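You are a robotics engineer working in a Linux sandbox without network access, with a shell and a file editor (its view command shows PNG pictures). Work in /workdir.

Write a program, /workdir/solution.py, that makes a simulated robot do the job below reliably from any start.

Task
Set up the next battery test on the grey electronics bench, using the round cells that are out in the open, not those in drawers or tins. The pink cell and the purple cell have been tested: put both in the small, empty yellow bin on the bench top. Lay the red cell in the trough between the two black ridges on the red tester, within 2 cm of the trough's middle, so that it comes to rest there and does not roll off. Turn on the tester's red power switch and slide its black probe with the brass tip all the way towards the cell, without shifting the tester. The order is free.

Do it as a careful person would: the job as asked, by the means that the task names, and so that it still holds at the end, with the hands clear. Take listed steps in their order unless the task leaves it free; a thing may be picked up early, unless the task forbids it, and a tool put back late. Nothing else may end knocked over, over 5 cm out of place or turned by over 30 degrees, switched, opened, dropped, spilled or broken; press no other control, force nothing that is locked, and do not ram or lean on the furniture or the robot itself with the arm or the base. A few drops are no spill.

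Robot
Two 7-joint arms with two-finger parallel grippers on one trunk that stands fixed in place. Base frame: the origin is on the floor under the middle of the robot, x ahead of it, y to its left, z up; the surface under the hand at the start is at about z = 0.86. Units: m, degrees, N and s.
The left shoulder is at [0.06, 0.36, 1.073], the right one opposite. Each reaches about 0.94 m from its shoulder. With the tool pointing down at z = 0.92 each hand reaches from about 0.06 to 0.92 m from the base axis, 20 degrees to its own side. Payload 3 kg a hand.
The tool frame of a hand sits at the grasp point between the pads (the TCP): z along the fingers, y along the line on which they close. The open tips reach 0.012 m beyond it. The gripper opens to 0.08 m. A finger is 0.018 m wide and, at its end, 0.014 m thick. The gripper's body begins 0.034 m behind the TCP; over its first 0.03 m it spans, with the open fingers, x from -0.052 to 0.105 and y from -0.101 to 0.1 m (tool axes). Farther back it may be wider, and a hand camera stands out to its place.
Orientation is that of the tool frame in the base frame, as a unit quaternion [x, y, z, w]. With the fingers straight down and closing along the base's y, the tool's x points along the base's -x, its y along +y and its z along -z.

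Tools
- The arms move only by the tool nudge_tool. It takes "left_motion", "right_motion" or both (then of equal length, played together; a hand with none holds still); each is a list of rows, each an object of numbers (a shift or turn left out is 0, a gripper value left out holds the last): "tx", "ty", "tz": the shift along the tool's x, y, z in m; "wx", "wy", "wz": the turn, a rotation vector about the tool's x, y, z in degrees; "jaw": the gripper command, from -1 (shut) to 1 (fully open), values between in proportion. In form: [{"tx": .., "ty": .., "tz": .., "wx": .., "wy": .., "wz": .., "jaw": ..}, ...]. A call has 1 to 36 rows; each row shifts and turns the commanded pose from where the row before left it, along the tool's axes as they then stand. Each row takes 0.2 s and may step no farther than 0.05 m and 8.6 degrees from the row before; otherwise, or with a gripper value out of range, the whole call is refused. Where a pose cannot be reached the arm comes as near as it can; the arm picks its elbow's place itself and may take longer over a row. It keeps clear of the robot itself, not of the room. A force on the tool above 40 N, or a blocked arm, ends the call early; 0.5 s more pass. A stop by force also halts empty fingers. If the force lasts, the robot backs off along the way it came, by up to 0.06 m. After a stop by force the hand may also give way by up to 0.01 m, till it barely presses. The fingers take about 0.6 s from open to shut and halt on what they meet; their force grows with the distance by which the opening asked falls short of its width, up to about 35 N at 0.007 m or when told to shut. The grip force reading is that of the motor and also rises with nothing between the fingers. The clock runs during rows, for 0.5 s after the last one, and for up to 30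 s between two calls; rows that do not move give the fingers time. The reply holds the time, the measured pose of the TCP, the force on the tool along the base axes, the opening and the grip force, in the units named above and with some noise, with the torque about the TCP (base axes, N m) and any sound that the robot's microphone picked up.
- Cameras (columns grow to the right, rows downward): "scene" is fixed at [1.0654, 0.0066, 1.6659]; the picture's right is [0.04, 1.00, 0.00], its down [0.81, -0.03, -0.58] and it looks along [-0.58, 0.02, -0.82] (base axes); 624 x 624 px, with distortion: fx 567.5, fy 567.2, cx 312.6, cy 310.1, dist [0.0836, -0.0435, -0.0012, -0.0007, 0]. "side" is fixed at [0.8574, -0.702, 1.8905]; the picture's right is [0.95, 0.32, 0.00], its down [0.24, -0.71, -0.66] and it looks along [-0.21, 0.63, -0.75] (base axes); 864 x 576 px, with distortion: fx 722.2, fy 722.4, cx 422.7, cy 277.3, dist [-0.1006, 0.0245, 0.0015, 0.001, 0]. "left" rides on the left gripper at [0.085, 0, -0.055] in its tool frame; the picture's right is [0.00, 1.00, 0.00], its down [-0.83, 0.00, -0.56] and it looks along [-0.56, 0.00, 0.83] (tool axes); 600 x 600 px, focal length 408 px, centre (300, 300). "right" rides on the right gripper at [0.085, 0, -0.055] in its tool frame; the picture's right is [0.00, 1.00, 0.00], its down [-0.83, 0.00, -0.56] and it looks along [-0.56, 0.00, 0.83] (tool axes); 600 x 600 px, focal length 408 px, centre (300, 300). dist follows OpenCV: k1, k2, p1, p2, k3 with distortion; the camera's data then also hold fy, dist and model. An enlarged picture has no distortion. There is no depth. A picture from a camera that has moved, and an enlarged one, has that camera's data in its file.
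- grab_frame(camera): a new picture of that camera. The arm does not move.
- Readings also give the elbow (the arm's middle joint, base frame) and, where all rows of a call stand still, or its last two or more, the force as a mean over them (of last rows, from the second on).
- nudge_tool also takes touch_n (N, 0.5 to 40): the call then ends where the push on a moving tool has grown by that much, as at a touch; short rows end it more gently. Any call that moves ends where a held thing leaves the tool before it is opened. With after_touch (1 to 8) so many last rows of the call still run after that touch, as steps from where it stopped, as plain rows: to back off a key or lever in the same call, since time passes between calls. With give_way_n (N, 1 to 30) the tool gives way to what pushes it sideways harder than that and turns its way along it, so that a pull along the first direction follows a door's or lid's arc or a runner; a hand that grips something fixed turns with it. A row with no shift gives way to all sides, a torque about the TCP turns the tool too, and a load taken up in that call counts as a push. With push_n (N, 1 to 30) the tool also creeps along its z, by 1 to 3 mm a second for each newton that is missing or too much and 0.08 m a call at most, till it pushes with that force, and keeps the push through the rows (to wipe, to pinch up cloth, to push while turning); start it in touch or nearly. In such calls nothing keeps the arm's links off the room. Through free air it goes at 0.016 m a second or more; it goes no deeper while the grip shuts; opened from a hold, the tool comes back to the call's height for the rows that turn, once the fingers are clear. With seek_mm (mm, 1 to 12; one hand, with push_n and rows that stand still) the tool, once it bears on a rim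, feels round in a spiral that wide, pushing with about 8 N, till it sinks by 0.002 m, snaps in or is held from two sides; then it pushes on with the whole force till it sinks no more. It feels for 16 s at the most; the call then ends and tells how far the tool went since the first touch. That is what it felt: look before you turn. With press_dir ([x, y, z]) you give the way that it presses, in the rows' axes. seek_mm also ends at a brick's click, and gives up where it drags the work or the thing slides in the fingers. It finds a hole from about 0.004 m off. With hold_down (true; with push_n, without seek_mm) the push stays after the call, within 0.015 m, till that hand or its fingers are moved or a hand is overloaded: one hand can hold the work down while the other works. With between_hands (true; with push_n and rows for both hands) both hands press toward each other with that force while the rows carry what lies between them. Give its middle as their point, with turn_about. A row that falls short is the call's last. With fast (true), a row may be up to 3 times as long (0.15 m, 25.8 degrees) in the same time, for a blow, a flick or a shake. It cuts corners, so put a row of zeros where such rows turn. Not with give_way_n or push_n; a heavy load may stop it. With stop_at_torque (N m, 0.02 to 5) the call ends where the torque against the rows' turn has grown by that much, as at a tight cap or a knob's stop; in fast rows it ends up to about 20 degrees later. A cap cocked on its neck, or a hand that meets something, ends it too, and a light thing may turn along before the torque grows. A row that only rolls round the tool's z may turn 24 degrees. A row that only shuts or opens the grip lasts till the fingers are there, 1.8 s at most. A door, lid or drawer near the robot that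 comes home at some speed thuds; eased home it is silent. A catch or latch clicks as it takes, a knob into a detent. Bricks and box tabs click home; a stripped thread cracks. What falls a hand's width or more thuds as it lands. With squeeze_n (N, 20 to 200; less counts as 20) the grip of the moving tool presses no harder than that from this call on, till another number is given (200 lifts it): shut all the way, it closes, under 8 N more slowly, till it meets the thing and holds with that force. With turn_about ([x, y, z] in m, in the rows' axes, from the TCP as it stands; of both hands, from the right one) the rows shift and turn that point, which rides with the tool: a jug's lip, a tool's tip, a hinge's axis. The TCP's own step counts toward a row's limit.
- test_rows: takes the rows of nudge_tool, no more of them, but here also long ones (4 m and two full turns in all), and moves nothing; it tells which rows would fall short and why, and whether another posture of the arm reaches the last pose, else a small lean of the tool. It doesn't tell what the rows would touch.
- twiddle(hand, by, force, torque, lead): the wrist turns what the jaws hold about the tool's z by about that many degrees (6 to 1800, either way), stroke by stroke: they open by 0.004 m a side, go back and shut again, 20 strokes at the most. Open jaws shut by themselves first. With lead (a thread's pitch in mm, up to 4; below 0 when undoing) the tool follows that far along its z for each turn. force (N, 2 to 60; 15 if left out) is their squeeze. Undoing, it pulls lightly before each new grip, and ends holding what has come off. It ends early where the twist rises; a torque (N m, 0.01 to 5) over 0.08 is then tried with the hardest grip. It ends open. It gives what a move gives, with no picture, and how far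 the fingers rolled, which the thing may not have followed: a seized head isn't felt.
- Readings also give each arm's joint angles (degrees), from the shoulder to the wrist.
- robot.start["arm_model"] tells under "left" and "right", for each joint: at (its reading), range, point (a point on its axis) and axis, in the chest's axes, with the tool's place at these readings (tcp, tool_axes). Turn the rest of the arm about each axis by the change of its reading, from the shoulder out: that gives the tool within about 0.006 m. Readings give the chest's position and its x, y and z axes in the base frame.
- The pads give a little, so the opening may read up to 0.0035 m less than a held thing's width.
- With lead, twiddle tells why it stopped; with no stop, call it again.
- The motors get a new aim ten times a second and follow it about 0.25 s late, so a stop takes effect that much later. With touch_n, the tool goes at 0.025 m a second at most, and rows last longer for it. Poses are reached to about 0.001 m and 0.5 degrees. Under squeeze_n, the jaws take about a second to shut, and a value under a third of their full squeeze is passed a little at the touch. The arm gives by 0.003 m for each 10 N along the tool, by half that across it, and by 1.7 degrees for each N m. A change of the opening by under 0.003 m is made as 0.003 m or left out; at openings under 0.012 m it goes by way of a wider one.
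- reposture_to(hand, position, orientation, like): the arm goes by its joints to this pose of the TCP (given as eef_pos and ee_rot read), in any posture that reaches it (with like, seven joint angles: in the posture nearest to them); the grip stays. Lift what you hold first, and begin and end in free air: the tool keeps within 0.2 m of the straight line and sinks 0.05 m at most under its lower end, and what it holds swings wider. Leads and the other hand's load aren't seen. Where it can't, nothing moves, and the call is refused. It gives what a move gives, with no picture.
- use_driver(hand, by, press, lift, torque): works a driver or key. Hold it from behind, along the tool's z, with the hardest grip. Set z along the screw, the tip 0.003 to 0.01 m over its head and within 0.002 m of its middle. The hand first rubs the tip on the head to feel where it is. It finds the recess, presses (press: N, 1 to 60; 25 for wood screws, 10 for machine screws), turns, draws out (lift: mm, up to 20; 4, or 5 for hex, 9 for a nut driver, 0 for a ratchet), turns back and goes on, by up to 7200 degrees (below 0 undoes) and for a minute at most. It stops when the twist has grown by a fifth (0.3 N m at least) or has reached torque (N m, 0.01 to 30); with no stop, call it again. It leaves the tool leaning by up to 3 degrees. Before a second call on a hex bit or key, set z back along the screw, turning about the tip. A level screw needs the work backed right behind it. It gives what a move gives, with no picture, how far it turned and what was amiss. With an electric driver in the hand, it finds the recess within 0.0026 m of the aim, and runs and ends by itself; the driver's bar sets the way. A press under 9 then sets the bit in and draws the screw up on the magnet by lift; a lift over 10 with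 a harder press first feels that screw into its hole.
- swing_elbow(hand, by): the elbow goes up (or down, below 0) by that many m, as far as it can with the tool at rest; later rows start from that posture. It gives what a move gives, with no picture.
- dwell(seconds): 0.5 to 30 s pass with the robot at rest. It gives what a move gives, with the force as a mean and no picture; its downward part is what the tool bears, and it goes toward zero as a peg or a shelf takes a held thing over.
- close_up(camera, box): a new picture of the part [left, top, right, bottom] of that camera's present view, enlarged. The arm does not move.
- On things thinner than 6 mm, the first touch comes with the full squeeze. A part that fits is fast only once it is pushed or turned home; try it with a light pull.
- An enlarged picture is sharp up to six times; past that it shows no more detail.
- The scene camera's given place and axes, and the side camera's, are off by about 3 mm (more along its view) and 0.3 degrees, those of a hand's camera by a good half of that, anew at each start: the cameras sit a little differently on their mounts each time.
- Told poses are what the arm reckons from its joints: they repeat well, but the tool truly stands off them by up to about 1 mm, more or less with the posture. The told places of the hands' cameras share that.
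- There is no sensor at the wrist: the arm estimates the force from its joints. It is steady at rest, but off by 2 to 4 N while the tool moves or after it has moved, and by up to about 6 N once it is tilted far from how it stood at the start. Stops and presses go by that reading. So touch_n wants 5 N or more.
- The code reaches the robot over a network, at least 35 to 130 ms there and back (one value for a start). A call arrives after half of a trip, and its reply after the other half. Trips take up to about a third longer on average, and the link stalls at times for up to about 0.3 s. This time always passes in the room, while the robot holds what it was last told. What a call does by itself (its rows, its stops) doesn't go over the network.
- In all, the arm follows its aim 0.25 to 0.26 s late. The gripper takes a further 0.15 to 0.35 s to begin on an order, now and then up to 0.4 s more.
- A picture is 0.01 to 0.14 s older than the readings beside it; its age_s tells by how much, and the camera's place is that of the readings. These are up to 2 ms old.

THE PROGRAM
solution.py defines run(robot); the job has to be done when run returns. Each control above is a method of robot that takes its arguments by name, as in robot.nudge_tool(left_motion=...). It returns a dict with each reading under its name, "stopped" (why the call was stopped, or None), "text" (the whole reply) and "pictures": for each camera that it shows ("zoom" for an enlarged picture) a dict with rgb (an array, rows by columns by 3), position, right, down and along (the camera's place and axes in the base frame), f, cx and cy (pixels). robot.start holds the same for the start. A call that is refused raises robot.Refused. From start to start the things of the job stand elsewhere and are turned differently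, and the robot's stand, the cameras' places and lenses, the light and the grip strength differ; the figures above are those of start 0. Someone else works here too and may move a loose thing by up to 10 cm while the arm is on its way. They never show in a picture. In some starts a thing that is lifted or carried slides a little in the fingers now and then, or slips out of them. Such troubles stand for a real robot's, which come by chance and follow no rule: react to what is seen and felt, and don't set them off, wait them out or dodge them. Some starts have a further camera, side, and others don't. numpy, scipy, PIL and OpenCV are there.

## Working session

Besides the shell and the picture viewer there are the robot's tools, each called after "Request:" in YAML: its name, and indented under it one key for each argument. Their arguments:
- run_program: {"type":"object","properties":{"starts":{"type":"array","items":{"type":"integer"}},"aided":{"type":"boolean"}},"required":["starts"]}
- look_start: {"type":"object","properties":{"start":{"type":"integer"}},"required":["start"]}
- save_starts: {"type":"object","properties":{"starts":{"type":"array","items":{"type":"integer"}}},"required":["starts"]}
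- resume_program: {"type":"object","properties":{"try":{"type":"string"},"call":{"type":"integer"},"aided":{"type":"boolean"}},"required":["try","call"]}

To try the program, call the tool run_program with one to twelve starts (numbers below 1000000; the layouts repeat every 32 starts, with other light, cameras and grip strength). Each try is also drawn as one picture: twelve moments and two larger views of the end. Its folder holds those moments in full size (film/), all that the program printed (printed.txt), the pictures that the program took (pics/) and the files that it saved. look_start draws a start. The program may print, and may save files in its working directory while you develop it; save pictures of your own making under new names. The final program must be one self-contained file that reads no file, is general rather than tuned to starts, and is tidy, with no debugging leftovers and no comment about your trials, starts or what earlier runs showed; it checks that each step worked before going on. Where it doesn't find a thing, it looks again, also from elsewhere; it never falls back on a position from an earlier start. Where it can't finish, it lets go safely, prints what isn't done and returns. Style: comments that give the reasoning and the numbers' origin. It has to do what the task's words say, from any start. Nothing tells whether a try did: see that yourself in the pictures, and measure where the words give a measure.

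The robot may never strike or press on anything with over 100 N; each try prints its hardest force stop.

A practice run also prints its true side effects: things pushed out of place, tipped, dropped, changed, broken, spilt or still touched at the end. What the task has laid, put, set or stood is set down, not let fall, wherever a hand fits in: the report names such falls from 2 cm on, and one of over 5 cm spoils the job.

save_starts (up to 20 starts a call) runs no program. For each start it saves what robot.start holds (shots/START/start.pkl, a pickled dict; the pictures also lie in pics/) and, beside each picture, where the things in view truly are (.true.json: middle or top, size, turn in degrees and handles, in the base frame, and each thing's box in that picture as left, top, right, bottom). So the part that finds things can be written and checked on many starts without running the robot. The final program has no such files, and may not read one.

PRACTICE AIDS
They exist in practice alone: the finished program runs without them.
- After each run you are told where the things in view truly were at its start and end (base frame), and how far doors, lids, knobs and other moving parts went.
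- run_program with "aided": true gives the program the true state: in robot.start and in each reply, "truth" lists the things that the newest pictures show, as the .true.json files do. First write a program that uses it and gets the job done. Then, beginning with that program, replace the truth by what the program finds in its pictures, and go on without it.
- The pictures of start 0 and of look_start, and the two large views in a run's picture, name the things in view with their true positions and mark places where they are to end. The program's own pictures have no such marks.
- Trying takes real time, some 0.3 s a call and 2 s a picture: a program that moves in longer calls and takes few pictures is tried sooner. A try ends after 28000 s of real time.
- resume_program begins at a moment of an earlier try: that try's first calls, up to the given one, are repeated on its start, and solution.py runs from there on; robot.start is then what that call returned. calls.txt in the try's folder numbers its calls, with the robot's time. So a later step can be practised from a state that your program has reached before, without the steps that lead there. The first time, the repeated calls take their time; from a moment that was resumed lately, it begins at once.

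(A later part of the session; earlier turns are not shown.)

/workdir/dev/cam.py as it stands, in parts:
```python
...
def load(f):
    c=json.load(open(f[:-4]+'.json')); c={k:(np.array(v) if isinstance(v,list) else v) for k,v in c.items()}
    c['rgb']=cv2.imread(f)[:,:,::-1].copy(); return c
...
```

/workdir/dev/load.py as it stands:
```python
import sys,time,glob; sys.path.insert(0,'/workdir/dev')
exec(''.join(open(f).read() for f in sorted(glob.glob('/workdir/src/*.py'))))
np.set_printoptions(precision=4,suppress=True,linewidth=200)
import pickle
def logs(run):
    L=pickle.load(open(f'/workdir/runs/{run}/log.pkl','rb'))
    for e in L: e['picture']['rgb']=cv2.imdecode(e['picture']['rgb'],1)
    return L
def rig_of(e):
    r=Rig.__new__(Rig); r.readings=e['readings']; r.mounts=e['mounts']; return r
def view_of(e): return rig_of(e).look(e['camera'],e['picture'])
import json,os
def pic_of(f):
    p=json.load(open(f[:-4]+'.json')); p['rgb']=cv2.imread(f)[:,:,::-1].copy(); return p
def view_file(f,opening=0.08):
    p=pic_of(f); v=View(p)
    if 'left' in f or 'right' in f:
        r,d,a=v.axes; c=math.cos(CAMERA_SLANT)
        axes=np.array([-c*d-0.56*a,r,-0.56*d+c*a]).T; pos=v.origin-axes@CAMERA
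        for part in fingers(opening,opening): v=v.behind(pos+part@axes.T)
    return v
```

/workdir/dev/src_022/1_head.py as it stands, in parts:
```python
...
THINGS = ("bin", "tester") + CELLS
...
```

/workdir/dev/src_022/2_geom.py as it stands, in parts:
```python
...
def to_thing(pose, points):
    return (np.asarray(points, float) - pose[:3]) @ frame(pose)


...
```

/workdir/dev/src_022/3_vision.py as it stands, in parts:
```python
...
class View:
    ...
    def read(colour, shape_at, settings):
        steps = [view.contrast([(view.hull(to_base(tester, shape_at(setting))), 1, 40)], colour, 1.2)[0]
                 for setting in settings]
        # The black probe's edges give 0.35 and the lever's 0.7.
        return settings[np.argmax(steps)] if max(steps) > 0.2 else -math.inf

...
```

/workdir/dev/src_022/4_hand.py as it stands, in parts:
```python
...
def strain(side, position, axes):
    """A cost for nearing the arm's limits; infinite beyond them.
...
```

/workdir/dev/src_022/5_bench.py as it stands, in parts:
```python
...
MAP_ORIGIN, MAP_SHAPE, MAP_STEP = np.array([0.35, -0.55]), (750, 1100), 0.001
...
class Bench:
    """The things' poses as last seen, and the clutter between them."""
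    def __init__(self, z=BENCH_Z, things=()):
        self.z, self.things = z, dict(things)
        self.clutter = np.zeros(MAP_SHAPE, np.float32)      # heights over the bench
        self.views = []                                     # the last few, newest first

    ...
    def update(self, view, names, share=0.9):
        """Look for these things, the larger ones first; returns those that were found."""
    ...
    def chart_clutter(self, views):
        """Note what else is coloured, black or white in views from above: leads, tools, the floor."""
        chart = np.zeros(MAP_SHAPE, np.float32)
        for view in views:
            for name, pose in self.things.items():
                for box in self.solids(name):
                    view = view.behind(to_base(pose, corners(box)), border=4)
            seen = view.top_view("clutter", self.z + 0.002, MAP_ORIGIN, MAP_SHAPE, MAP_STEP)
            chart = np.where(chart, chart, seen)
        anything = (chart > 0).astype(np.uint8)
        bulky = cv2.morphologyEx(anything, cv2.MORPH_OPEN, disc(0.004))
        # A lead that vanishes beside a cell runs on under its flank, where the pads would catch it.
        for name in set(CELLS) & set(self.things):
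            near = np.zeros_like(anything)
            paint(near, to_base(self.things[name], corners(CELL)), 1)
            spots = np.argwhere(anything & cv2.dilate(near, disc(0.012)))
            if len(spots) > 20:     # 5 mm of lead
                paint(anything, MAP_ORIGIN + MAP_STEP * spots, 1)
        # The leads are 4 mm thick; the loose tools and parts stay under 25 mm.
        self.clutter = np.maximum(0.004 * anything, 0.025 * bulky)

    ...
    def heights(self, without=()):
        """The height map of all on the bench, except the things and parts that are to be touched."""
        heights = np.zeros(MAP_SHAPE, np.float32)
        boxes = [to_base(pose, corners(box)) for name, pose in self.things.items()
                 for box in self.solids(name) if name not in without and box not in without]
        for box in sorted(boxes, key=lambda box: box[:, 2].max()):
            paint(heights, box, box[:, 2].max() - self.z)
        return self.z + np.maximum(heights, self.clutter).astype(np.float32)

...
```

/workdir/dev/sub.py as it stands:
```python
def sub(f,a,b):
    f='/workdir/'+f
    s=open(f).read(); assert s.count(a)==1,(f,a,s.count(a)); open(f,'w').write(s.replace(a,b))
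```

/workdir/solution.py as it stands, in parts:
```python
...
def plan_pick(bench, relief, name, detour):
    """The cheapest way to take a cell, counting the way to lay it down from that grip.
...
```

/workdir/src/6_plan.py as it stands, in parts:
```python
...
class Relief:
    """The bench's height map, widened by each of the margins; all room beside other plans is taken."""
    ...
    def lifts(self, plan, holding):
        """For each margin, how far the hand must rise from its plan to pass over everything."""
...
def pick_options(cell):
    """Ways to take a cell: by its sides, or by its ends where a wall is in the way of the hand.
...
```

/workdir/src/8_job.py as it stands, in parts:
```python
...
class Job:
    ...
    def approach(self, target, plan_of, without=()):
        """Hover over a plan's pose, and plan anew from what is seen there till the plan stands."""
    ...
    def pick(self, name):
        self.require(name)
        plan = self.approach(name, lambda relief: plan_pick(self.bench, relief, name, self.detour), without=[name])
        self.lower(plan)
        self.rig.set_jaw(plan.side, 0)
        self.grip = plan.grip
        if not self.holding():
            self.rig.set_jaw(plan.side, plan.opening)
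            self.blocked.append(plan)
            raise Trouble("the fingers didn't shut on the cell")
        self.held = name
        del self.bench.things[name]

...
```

```bash
cd /workdir && d=$(ls -d runs/026*); cut -c1-190 $d/printed.txt | grep -vE "^     (bin|tester|red|pink) " | head -70
```

```text
     purple [ 0.5438 -0.0507  0.869 ] 161 q0.89 s1.00 err [-0.2  0.3  0. ] 0.3d
  #1 t269 l 2r  at [0.4  0.52 1.12] e [ 0.  -0.2 -0.5] 0.4d F[0.7, -1.2, 1.5] op 0.08 j7 -13.0 
  #2 t272 r 12r  at [ 0.8034 -0.0444  1.0068] e [-0.3 -0.8  0.4] 0.1d F[1.0, -0.8, -1.0] op 0.0796 j7 -99.4 
  #3 picture right look/look_down/get_bearings/attempt real 347s
  #4 t275 r 8r  at [ 0.6444 -0.059   1.1668] e [-0.8 -0.1  0.6] 0.1d F[0.5, -0.3, -0.5] op 0.0796 j7 -99.2 
  #5 picture right look/look_down/survey/attempt real 351s
  #6 t279 r 7r  at [ 0.4749 -0.0109  1.1668] e [-0.5 -0.3  0.6] 0.1d F[1.1, 0.0, -0.3] op 0.0796 j7 -88.8 
  #7 picture right look/look_down/survey/attempt real 357s
     purple [ 0.5437 -0.0511  0.869 ] 161 q0.89 s1.00 err [-0.3 -0.1  0. ] 0.4d
  RAISE the hand doesn't fit in
  RAISE the hand doesn't fit in
move cell purple: the hand doesn't fit in
  #8 t282 r 7r  at [ 0.6449 -0.061   1.1668] e [-0.3 -0.7  0.3] 0.1d F[1.7, 0.2, -0.3] op 0.0796 j7 -99.5 
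  #9 picture right look/look_down/survey/attempt real 362s
  #10 t286 r 7r  at [ 0.4748 -0.0112  1.1668] e [-0.8 -0.5  0.6] 0.1d F[0.9, -0.2, 0.8] op 0.0796 j7 -88.9 
  #11 picture right look/look_down/survey/attempt real 369s
     purple [ 0.5436 -0.051   0.869 ] 162 q0.89 s1.00 err [-0.4 -0.   0. ] 0.6d
  #12 t290 r 12r  at [ 0.8044 -0.0475  1.0068] e [-0.5 -1.6 -0. ] 0.1d F[1.2, 0.1, 1.0] op 0.0796 j7 -99.3 
  #13 picture right look/look_down/inspect_tester/work_controls real 374s
     CONTROLS 26 deg 18.50 mm
  #14 t294 r 8r  at [ 0.6456 -0.0608  1.1668] e [-1.1 -1.   0.1] 0.1d F[0.5, 0.4, -0.2] op 0.0796 j7 -99.3 
  #15 picture right look/look_down/survey/attempt real 379s
  #16 t298 r 7r  at [ 0.4747 -0.0112  1.1668] e [-1.7 -0.9  0.1] 0.1d F[1.7, 0.5, -0.8] op 0.0796 j7 -89.0 
  #17 picture right look/look_down/survey/attempt real 386s
     purple [ 0.5436 -0.051   0.869 ] 161 q0.89 s1.00 err [-0.4 -0.   0. ] 0.4d
  RAISE the hand doesn't fit in
  RAISE the hand doesn't fit in
move cell purple: the hand doesn't fit in
  #18 t301 r 7r  at [ 0.6447 -0.0609  1.1668] e [-0.6 -1.3 -0.3] 0.1d F[1.2, 0.6, 0.3] op 0.0796 j7 -99.3 
  #19 picture right look/look_down/survey/attempt real 391s
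  #20 t305 r 7r  at [ 0.4746 -0.0112  1.1668] e [-1.5 -1.   0.2] 0.1d F[2.2, 0.1, 0.8] op 0.0796 j7 -89.0 
  #21 picture right look/look_down/survey/attempt real 398s
     purple [ 0.5434 -0.0512  0.869 ] 161 q0.89 s1.00 err [-0.6 -0.2  0. ] 0.3d
  RAISE the hand doesn't fit in
  RAISE the hand doesn't fit in
move cell purple: the hand doesn't fit in
  #22 t309 r 7r  at [ 0.6448 -0.0612  1.1668] e [-0.4 -1.4 -0.3] 0.1d F[1.2, 0.6, 0.1] op 0.0796 j7 -99.4 
  #23 picture right look/look_down/survey/attempt real 403s
  #24 t313 r 7r  at [ 0.4745 -0.0114  1.1668] e [-1.3 -0.8 -0.1] 0.1d F[2.8, 0.3, 0.1] op 0.0796 j7 -88.9 
  #25 picture right look/look_down/survey/attempt real 410s
     purple [ 0.5436 -0.0512  0.869 ] 161 q0.89 s1.00 err [-0.4 -0.2  0. ] 0.3d
  RAISE the hand doesn't fit in
  RAISE the hand doesn't fit in
move cell purple: the hand doesn't fit in
  #26 t316 r 7r  at [ 0.645  -0.0611  1.1668] e [-1.2 -1.2 -0.2] 0.1d F[1.6, 0.2, 0.4] op 0.0796 j7 -99.4 
  #27 picture right look/look_down/survey/attempt real 415s
  #28 t320 r 7r  at [ 0.4747 -0.0113  1.1668] e [-0.7 -0.9 -0. ] 0.1d F[1.1, 0.9, -0.1] op 0.0796 j7 -88.9 
  #29 picture right look/look_down/survey/attempt real 422s
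     purple [ 0.5438 -0.0507  0.869 ] 161 q0.89 s1.00 err [-0.2  0.3  0. ] 0.4d
  RAISE the hand doesn't fit in
  RAISE the hand doesn't fit in
move cell purple: the hand doesn't fit in
  #30 t324 r 7r  at [ 0.6448 -0.0609  1.1668] e [-0.5 -1.3 -0.8] 0.1d F[1.5, -0.3, 0.8] op 0.0796 j7 -99.4 
  #31 picture right look/look_down/survey/attempt real 427s
  #32 t328 r 7r  at [ 0.4748 -0.0109  1.1668] e [-1.3 -1.4 -0. ] 0.1d F[0.7, 0.1, 0.0] op 0.0796 j7 -88.9 
  #33 picture right look/look_down/survey/attempt real 434s
     purple [ 0.5436 -0.0511  0.869 ] 161 q0.89 s1.00 err [-0.4 -0.1  0. ] 0.2d
  #34 t333 r 21r  at [ 0.4  -0.52  1.12] e [-1.8 -1.2 -0.2] 0.3d F[0.3, -0.4, 0.5] op 0.0796 j7 -22.3 
  #35 t334 r 2r  at [ 0.4  -0.52  1.12] e [-0.3  0.3 -0.6] 0.1d F[0.1, -0.8, 0.9] op 0.0796 j7 -22.2 
Not done: purple cell
                                                                                                                                                                                              
```

```bash
cd /workdir && cat > dev/t_stuck.py <<'E'
exec(open('/workdir/dev/load.py').read())
L=logs(sys.argv[1]); ns=list(map(int,sys.argv[2].split(','))); name=sys.argv[3]
B=Bench(); views=[]; missing=set(THINGS)
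for e in L:
    if e['n'] in ns:
        v=view_of(e); views.append(v); missing-=B.update(v,missing)
B.chart_clutter(views); c=B.things[name]
print({n:p.round(4) for n,p in B.things.items()}); print('in bin frame',to_thing(B.things['bin'],c[:3]),math.degrees(c[3]-B.things['bin'][3])%180)
for label,b in (('clutter',B),('bare',Bench(B.z,B.things))):
    R=Relief(b,[name]); O=sorted(((R.lifts(p,False)[-1],k,cost,p) for k,(cost,p) in enumerate(pick_options(c)) if strain(*p[:3])<math.inf),key=lambda o:o[:2])
    for l,_,cost,p in O[:4]: print(label,'lift',round(l*1000,1),'cost',round(cost,1),p.side,p.axes[:,2].round(2),p.axes[:,0].round(2),p.grip.centre,p.grip.width)
h=B.heights(); i,j=((c[:2]-MAP_ORIGIN)/MAP_STEP).astype(int)
im=cv2.applyColorMap(np.clip((h-0.86)*4000,0,255).astype(np.uint8),cv2.COLORMAP_VIRIDIS)[max(i-150,0):i+150,j-150:j+150][::-1,::-1]
cv2.imwrite('/workdir/dev/a.png',np.hstack([cv2.resize(im,(600,600),interpolation=0),views[-1].rgb[:,:,::-1].astype(np.uint8)]))
E
python3 dev/t_stuck.py 026_start1 5,7 purple
```

```text
{'bin': array([ 0.5871, -0.1505,  0.86  ,  0.0161,  0.    ]), 'tester': array([ 0.8594, -0.0794,  0.86  , -0.0009,  0.    ]), 'pink': array([ 0.5865, -0.1291,  0.873 ,  0.0081,  0.    ]), 'red': array([ 0.884 , -0.072 ,  0.899 ,  1.6295,  0.    ]), 'purple': array([ 0.5437, -0.0511,  0.869 ,  2.8176,  0.    ])}
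in bin frame [-0.0418  0.1002  0.009 ] 160.51291538392908
clutter lift 24.5 cost 11.2 left [ 0.  0. -1.] [-0.37  0.93  0.  ] [0.    0.    0.005] 0.018
clutter lift 24.5 cost 9.2 left [-0. -0. -1.] [ 0.01  1.   -0.  ] [0.    0.    0.005] 0.065
clutter lift 24.5 cost 10.4 left [-0. -0. -1.] [ 0.11  0.99 -0.  ] [-0.006  0.     0.005] 0.065
clutter lift 24.5 cost 9.2 right [ 0.  0. -1.] [-0.01 -1.   -0.  ] [0.    0.    0.005] 0.065
bare lift 0.4 cost 9.5 left [-0.   -0.17 -0.98] [ 0.01  0.98 -0.17] [0.    0.    0.005] 0.065
bare lift 0.4 cost 9.5 right [-0.   -0.17 -0.98] [-0.01 -0.98  0.17] [0.    0.    0.005] 0.065
bare lift 0.8 cost 11.6 left [ 0.09 -0.24 -0.97] [-0.35  0.9  -0.26] [0.    0.    0.005] 0.018
bare lift 1.1 cost 10.2 left [-0.   -0.34 -0.94] [ 0.01  0.94 -0.34] [0.    0.    0.005] 0.065
```

View /workdir/dev/a.png

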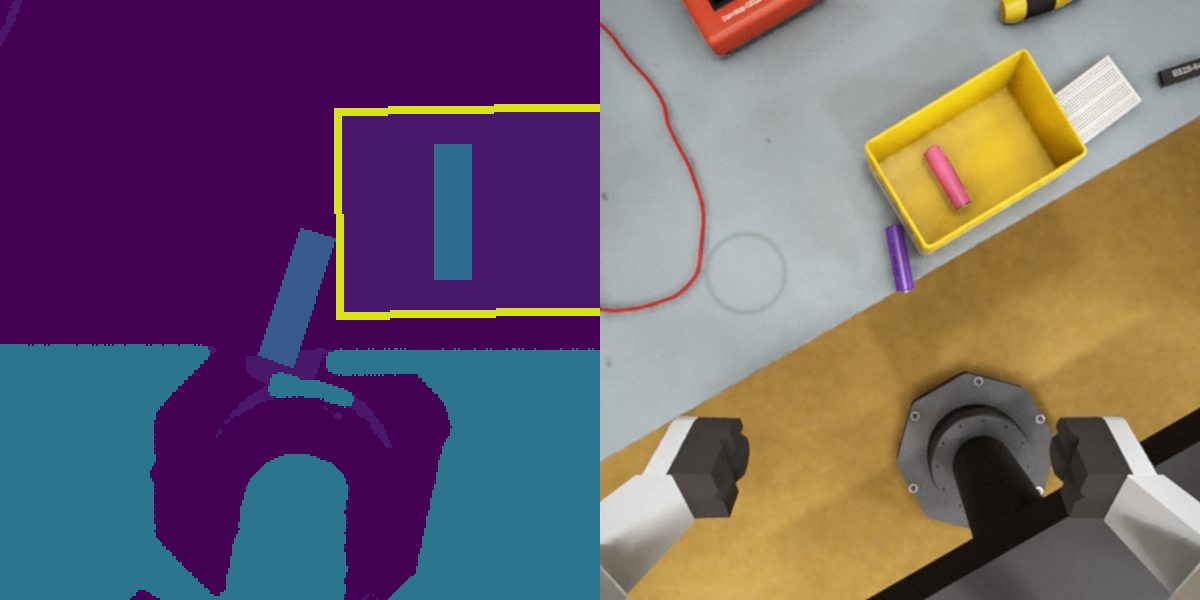

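```bash
cd /workdir && python3 - <<'E'
exec(open('dev/sub.py').read())
sub('src/5_bench.py','''        self.views = []  ''','''        self.edge = 0                                       # the map's rows before this one show the floor
        self.views = []  ''')
sub('src/5_bench.py','''        anything = (chart > 0).astype(np.uint8)
''','''        # The bench begins with the first row that is mostly grey, give or take 5 mm.
        self.edge = np.argmax(chart.sum(1) < 0) + round(0.005 / MAP_STEP)
        anything = (chart > 0).astype(np.uint8)
''')
sub('src/5_bench.py','''        """The height map of all on the bench, except the things and parts that are to be touched."""
        heights = np.zeros(MAP_SHAPE, np.float32)
''','''        """The height map of all on the bench, except the things and parts that are to be touched.

        The floor counts as a heap, which keeps cells from being laid or rolled near the edge."""
        heights, clutter = np.zeros(MAP_SHAPE, np.float32), self.clutter.copy()
        if "floor" in without:
            clutter[:self.edge] = 0
''')
sub('src/5_bench.py','''np.maximum(heights, self.clutter)''','''np.maximum(heights, clutter)''')
sub('src/8_job.py','''        plan = self.approach(name, lambda relief: plan_pick(self.bench, relief, name, self.detour), without=[name])
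''','''        plan = self.approach(name, lambda relief: plan_pick(self.bench, relief, name, self.detour),
                             without=[name, "floor"])
''')
sub('dev/t_stuck.py','''R=Relief(b,[name])''','''R=Relief(b,[name,'floor'])''')
E
python3 dev/t_stuck.py 026_start1 5,7 purple | head -6; python3 dev/t_stuck.py 025_start12 $(grep -E "picture right look/look_down/survey" runs/025_start12/printed.txt | tail -9 | awk '{printf "%s,",substr($1,2)}' | sed 's/,$//') purple | head -6
cat > dev/t_edge.py <<'E'
exec(open('/workdir/dev/load.py').read())
for run in sys.argv[1:]:
    out=[]
    for e in logs(run):
        if 'survey' in e['why'] and 'look_down' in e['why'] and not e['held'] and 'tester' in e['things']:
            B=Bench(0.86,{n:np.append(p,0)[:5] for n,p in e['things'].items()}); B.chart_clutter([view_of(e)])
            out.append(round(1000*(MAP_ORIGIN[0]+B.edge*MAP_STEP-B.things['tester'][0])))
    print(run,out[:14])
E
python3 dev/t_edge.py 022_start23 022_start28 025_start1 025_start24 025_start27 024_start26; ./build.sh debug && cat dev/resume_tail.py >> solution.py
```

```text
{'bin': array([ 0.5871, -0.1505,  0.86  ,  0.0161,  0.    ]), 'tester': array([ 0.8594, -0.0794,  0.86  , -0.0009,  0.    ]), 'pink': array([ 0.5865, -0.1291,  0.873 ,  0.0081,  0.    ]), 'red': array([ 0.884 , -0.072 ,  0.899 ,  1.6295,  0.    ]), 'purple': array([ 0.5437, -0.0511,  0.869 ,  2.8176,  0.    ])}
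in bin frame [-0.0418  0.1002  0.009 ] 160.51291538392908
clutter lift 0.4 cost 9.5 left [-0.   -0.17 -0.98] [ 0.01  0.98 -0.17] [0.    0.    0.005] 0.065
clutter lift 0.4 cost 9.5 right [-0.   -0.17 -0.98] [-0.01 -0.98  0.17] [0.    0.    0.005] 0.065
clutter lift 0.8 cost 11.6 left [ 0.09 -0.24 -0.97] [-0.35  0.9  -0.26] [0.    0.    0.005] 0.018
clutter lift 1.1 cost 10.2 left [-0.   -0.34 -0.94] [ 0.01  0.94 -0.34] [0.    0.    0.005] 0.065
{'bin': array([ 0.6355, -0.0992,  0.86  ,  1.609 ,  0.    ]), 'pink': array([ 0.659 , -0.0987,  0.873 ,  1.6011,  0.    ]), 'purple': array([ 0.6361, -0.0174,  0.869 ,  0.709 ,  0.    ]), 'tester': array([ 0.81  , -0.0307,  0.86  ,  0.0055,  0.    ])}
in bin frame [ 0.0817 -0.0037  0.009 ] 128.43442350304576
clutter lift 3.5 cost 11.2 left [ 0.  0. -1.] [-0.01  1.    0.  ] [0.    0.    0.005] 0.018
clutter lift 3.5 cost 11.2 right [-0. -0. -1.] [ 0.01 -1.    0.  ] [0.    0.    0.005] 0.018
clutter lift 3.9 cost 11.4 left [ 0.   -0.14 -0.99] [-0.01  0.99 -0.14] [0.    0.    0.005] 0.018
clutter lift 4.0 cost 11.4 right [ 0.   -0.17 -0.98] [ 0.01 -0.98  0.17] [0.    0.    0.005] 0.018
022_start23 [-334, -334, -334, -334, -334, -334, -335, -333, -333]
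022_start28 [-331, -335, -333, -334, -335, -335, -335, -335]
025_start1 [-334, -335, -342, -335, -334, -336, -336, -338, -336, -333, -334, -337, -335, -336]
025_start24 [-333, -336, -333, -334, -332, -334, -334, -335, -334, -333]
025_start27 [-334, -334, -334, -334, -335, -334, -335, -334, -335, -334, -334, -332]
024_start26 [-329, -334]
1559 solution.py
```

Request:
resume_program:
  try: "025_start1"
  call: 126
  aided: true

```text
start 1: the program ran to its end; ended at 338 s after 35 calls; force stops 0; side effects: none; picture: runs/027_start1/film.png
truly, at the start (base frame, m): lithium cell middle [0.724, 0.046, 0.869], turned 28.0 degrees; bin top [0.59, -0.15, 0.864], turned -180.0 degrees; lithium cell middle [0.61, 0.1, 0.869], turned -180.0 degrees; lithium cell middle [0.62, -0.018, 0.869], turned -90.0 degrees; tester trough top [0.885, -0.077, 0.89], turned -90.0 degrees; cell tester power switch middle [0.823, -0.135, 0.903], turned to -0.0 degrees (shut 0.0, open 50.0); cell tester probe middle [0.885, -0.141, 0.908], slid to 0.0 (shut 0.0, open 0.02); panel jack middle [0.66, 0.25, 0.87], turned -90.0 degrees; breadboard middle [0.582, -0.285, 0.864], turned -83.0 degrees; lithium cell middle [0.57, 0.35, 0.869], turned -180.0 degrees; parts bin middle [0.59, -0.15, 0.89], turned -180.0 degrees; screwdriver middle [0.682, -0.339, 0.871], turned -103.0 degrees; memory chip middle [0.564, -0.383, 0.864], turned -102.0 degrees; panel lead middle [0.743, 0.116, 0.863]; memory chip middle [0.564, -0.467, 0.864], turned -80.0 degrees; servo middle [0.653, -0.474, 0.874], turned -86.0 degrees
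truly, at the end (base frame, m): lithium cell middle [0.589, -0.129, 0.873], turned 0.0 degrees; bin top [0.588, -0.151, 0.864], turned -179.0 degrees; lithium cell middle [0.587, -0.181, 0.873], turned -180.0 degrees; lithium cell middle [0.885, -0.071, 0.899], turned 93.0 degrees; tester trough top [0.885, -0.077, 0.89], turned -90.0 degrees; cell tester power switch middle [0.833, -0.135, 0.903], turned to 50.0 degrees (shut 0.0, open 50.0); cell tester probe middle [0.885, -0.123, 0.908], slid to 0.0182 (shut 0.0, open 0.02); capacitor middle [0.562, -0.59, 0.875], turned -80.0 degrees; potentiometer middle [0.563, -0.529, 0.871], turned -78.0 degrees; memory chip middle [0.564, -0.467, 0.864], turned -80.0 degrees; lithium cell middle [0.57, 0.43, 0.869], turned -180.0 degrees; memory chip middle [0.564, -0.383, 0.864], turned -102.0 degrees; lithium cell middle [0.57, 0.35, 0.869], turned -180.0 degrees; block battery middle [0.57, -0.7, 0.868], turned -180.0 degrees; servo middle [0.653, -0.474, 0.874], turned -86.0 degrees; fan jack middle [0.66, 0.55, 0.87], turned -90.0 degrees
truly, parts that move: cell tester power switch turns from 0 (shut) to 50 (open) degrees: -0 at the start, -0 to 50 on the way, 50 at the end; cell tester probe slides from 0 (shut) to 20 (open) mm: 0 at the start, 0 to 18.2 on the way, 18.2 at the end; pack charger start button slides from 0 (shut) to 3 (open) mm: -0 at the start, -0 to -0 on the way, -0 at the end
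                                                                                                                                                                                                                                                                                                                                                                                                                                                                                                                                                                                                                                                                                                                                                                                                                                                                                                                                                                                                                                                                                                                                                                                                                                                                                                                                                                                                                                                                                                                                                                                                                                                                                                                                                                                                                                                                                                                                                                                                                                                                                                                                                                                                                                                                                                                                                                                                                                                                                                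                                                                                  calls 31 real 103
```

```bash
cd /workdir && d=$(ls -d runs/0* | tail -1); echo $d; cut -c1-190 $d/printed.txt | grep -vE "^     (bin|tester|red|pink) |look_down" | head -50
```

```text
runs/027_start1
     purple [ 0.5437 -0.0509  0.869 ] 161 q0.89 s1.00 err [-0.3  0.1  0. ] 0.3d
  #1 t270 l 2r  at [0.4  0.52 1.12] e [ 0.2  0.  -0.4] 0.4d F[0.7, -0.8, 1.1] op 0.08 j7 -13.0 
  #2 t273 r 12r  at [ 0.8034 -0.0444  1.0068] e [ 0.3 -0.5  0.5] 0.1d F[0.4, -0.4, -0.2] op 0.0796 j7 -99.5 
  #4 t275 r 8r  at [ 0.6444 -0.0591  1.1668] e [-0.9 -0.9  1.1] 0.1d F[1.8, -0.6, 0.2] op 0.0796 j7 -99.3 
  #6 t279 r 7r  at [ 0.4747 -0.0111  1.1668] e [-0.5 -0.2  1.5] 0.1d F[0.8, -0.1, 0.3] op 0.0796 j7 -88.9 
     purple [ 0.5435 -0.051   0.869 ] 161 q0.89 s1.00 err [-0.5 -0.   0. ] 0.3d
  #8 t285 r 21r  at [ 0.4  -0.52  1.12] e [-0.7 -0.6  0.5] 0.3d F[0.0, 0.1, -0.5] op 0.0796 j7 -21.3 
  #9 t290 l 19r  at [ 0.543  -0.0498  0.9614] e [ 0.3 -0.5  1.2] 0.3d F[-0.3, 0.9, 2.2] op 0.08 j7 -39.7 
  #10 picture left look/approach/pick/move_cell real 37s
     purple [ 0.5445 -0.0511  0.869 ] 160 q0.84 s1.00 err [ 0.5 -0.1  0. ] -0.6d
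  #11 t294 l 8r  at [ 0.5282 -0.0453  0.9614] e [ 0.1 -0.3  1.1] 0.3d F[-0.3, -0.7, 1.8] op 0.0358 j7 25.2 
  #12 picture left look/approach/pick/move_cell real 44s
     purple [ 0.5446 -0.051   0.869 ] 160 q0.80 s1.00 err [ 0.6 -0.   0. ] -0.5d
  #13 t297 l 2r  at [ 0.5283 -0.0452  0.9614] e [ 0.1 -0.3  1.2] 0.4d F[-0.4, -0.5, 1.8] op 0.0358 j7 25.1 
  LOWER left [ 0.5283 -0.0452  0.8746] z [ 0.24 -0.09 -0.97] x [-0.91  0.32 -0.26] op 0.036 grip [-15.244    0.       9.9278] lean -15 w 0.018 posture [ 0.485 24.035]
  #14 t302 l 19r {'touch_n': 8} at [ 0.5283 -0.0452  0.8746] e [ 1.5 -0.6  0.9] 0.4d F[-0.9, -0.7, 1.7] op 0.0358 j7 24.1 
  #15 t303 l 1r  at [ 0.5283 -0.0452  0.8746] e [ 1.5 -0.5  0.9] 0.4d F[-0.9, -0.5, 1.6] op 0.0175 j7 24.2 
  #16 t305 l 6r  at [ 0.5283 -0.0452  0.9614] e [ 0.9 -1.   1. ] 0.4d F[0.0, -0.1, 0.4] op 0.0175 j7 25.4 
  #17 t307 l 6r  at [ 0.5722 -0.1807  0.9577] e [ 0.5 -1.1  0.8] 0.4d F[-2.1, -0.3, 0.7] op 0.0175 j7 45.9 
  #18 picture left look/approach/place/move_cell real 61s
     in hand [-13.3   0.   10. ] lean -15.4 true [-13.1  -0.3   9.5] was [-15.2   0.    9.9] -15.0 
     confirm bin q0.87 s0.58 d [1.3 1.6] err [ 0.4 -2.6] -0.4d
  #19 t310 l 2r  at [ 0.5741 -0.1807  0.9579] e [ 0.7 -0.8  1.6] 0.3d F[-2.8, -1.0, 0.9] op 0.0175 j7 45.7 
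  LOWER left [ 0.5741 -0.1807  0.8908] z [ 0.15  0.   -0.99] x [-0.99 -0.01 -0.15] op 0.027 grip [-13.2576   0.       9.989 ] lean -15 w 0.018 posture [ 0.638 48.887]
  #20 t313 l 15r {'touch_n': 8} at [ 0.5741 -0.1807  0.8908] e [ 1.2 -0.9  1.7] 0.3d F[-0.1, 0.0, 0.8] op 0.0175 j7 45.9 
  #21 t314 l 1r  at [ 0.5741 -0.1807  0.8908] e [ 1.1 -0.9  1.8] 0.3d F[0.0, 0.0, 1.2] op 0.0274 j7 45.9 
  #22 t315 l 2r  at [ 0.5724 -0.1807  0.9027] e [ 1.1 -0.6  1.6] 0.3d F[-0.7, -0.7, 2.2] op 0.0274 j7 46.0 
  #23 t317 l 4r  at [ 0.5724 -0.1807  0.9579] e [ 1.1 -0.2  1.8] 0.3d F[-1.3, 0.4, 1.3] op 0.0274 j7 46.1 
  #24 t322 l 24r  at [ 0.6554 -0.1123  1.1668] e [-0.2 -0.   2.2] 0.3d F[-1.0, -1.0, 1.0] op 0.08 j7 -123.7 
  #25 t323 l 2r  at [ 0.6554 -0.1123  1.1668] e [-0.2  0.3 -0.1] 0.3d F[-0.9, -1.1, 1.0] op 0.08 j7 -123.5 
     purple [ 0.5879 -0.18    0.873 ] -0 q0.82 s1.00 err [0.9 1.  0. ] -0.4d
  #27 t327 l 8r  at [ 0.7971 -0.0796  1.0068] e [ 0.4  0.3 -0.8] 0.2d F[-1.1, -1.5, 2.0] op 0.08 j7 -130.3 
     CONTROLS 24 deg 18.00 mm
  #29 t331 l 8r  at [ 0.6567 -0.1262  1.1668] e [ 0.2 -0.2 -0. ] 0.2d F[-0.6, -1.0, 1.9] op 0.08 j7 -123.1 
     purple [ 0.5878 -0.1802  0.873 ] -0 q0.84 s1.00 err [0.8 0.8 0. ] -0.4d
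  #31 t338 l 24r  at [0.4  0.52 1.12] e [-0.6 -0.5 -0.6] 0.3d F[-1.1, -0.3, 0.7] op 0.08 j7 -15.1 
The test is set up.
                                                                                                                                                                                              
```

```bash
cd /workdir && ls && cat build.sh && wc -l src/*.py && ls runs 2>/dev/null | tail -30
```

```text
build.sh
dev
pics
runs
shots
solution.py
src
start0
#!/bin/sh
cd /workdir
cat src/*.py > solution.py
[ "$1" = debug ] && cat dev/debug_tail.py >> solution.py
python3 -c "import ast;ast.parse(open('solution.py').read())" && wc -l solution.py
   64 src/1_head.py
   49 src/2_geom.py
  293 src/3_vision.py
   92 src/4_hand.py
  184 src/5_bench.py
  293 src/6_plan.py
  126 src/7_rig.py
  338 src/8_job.py
 1439 total
015_start5
016_start3
017_start43
017_start44
017_start47
017_start50
018_start20
018_start21
018_start22
018_start23
018_start24
018_start25
018_start26
018_start27
018_start28
018_start29
018_start30
018_start31
020_start26
021_start26
022_start23
022_start28
023_start20
024_start26
025_start1
025_start12
025_start24
025_start27
026_start1
027_start1
```

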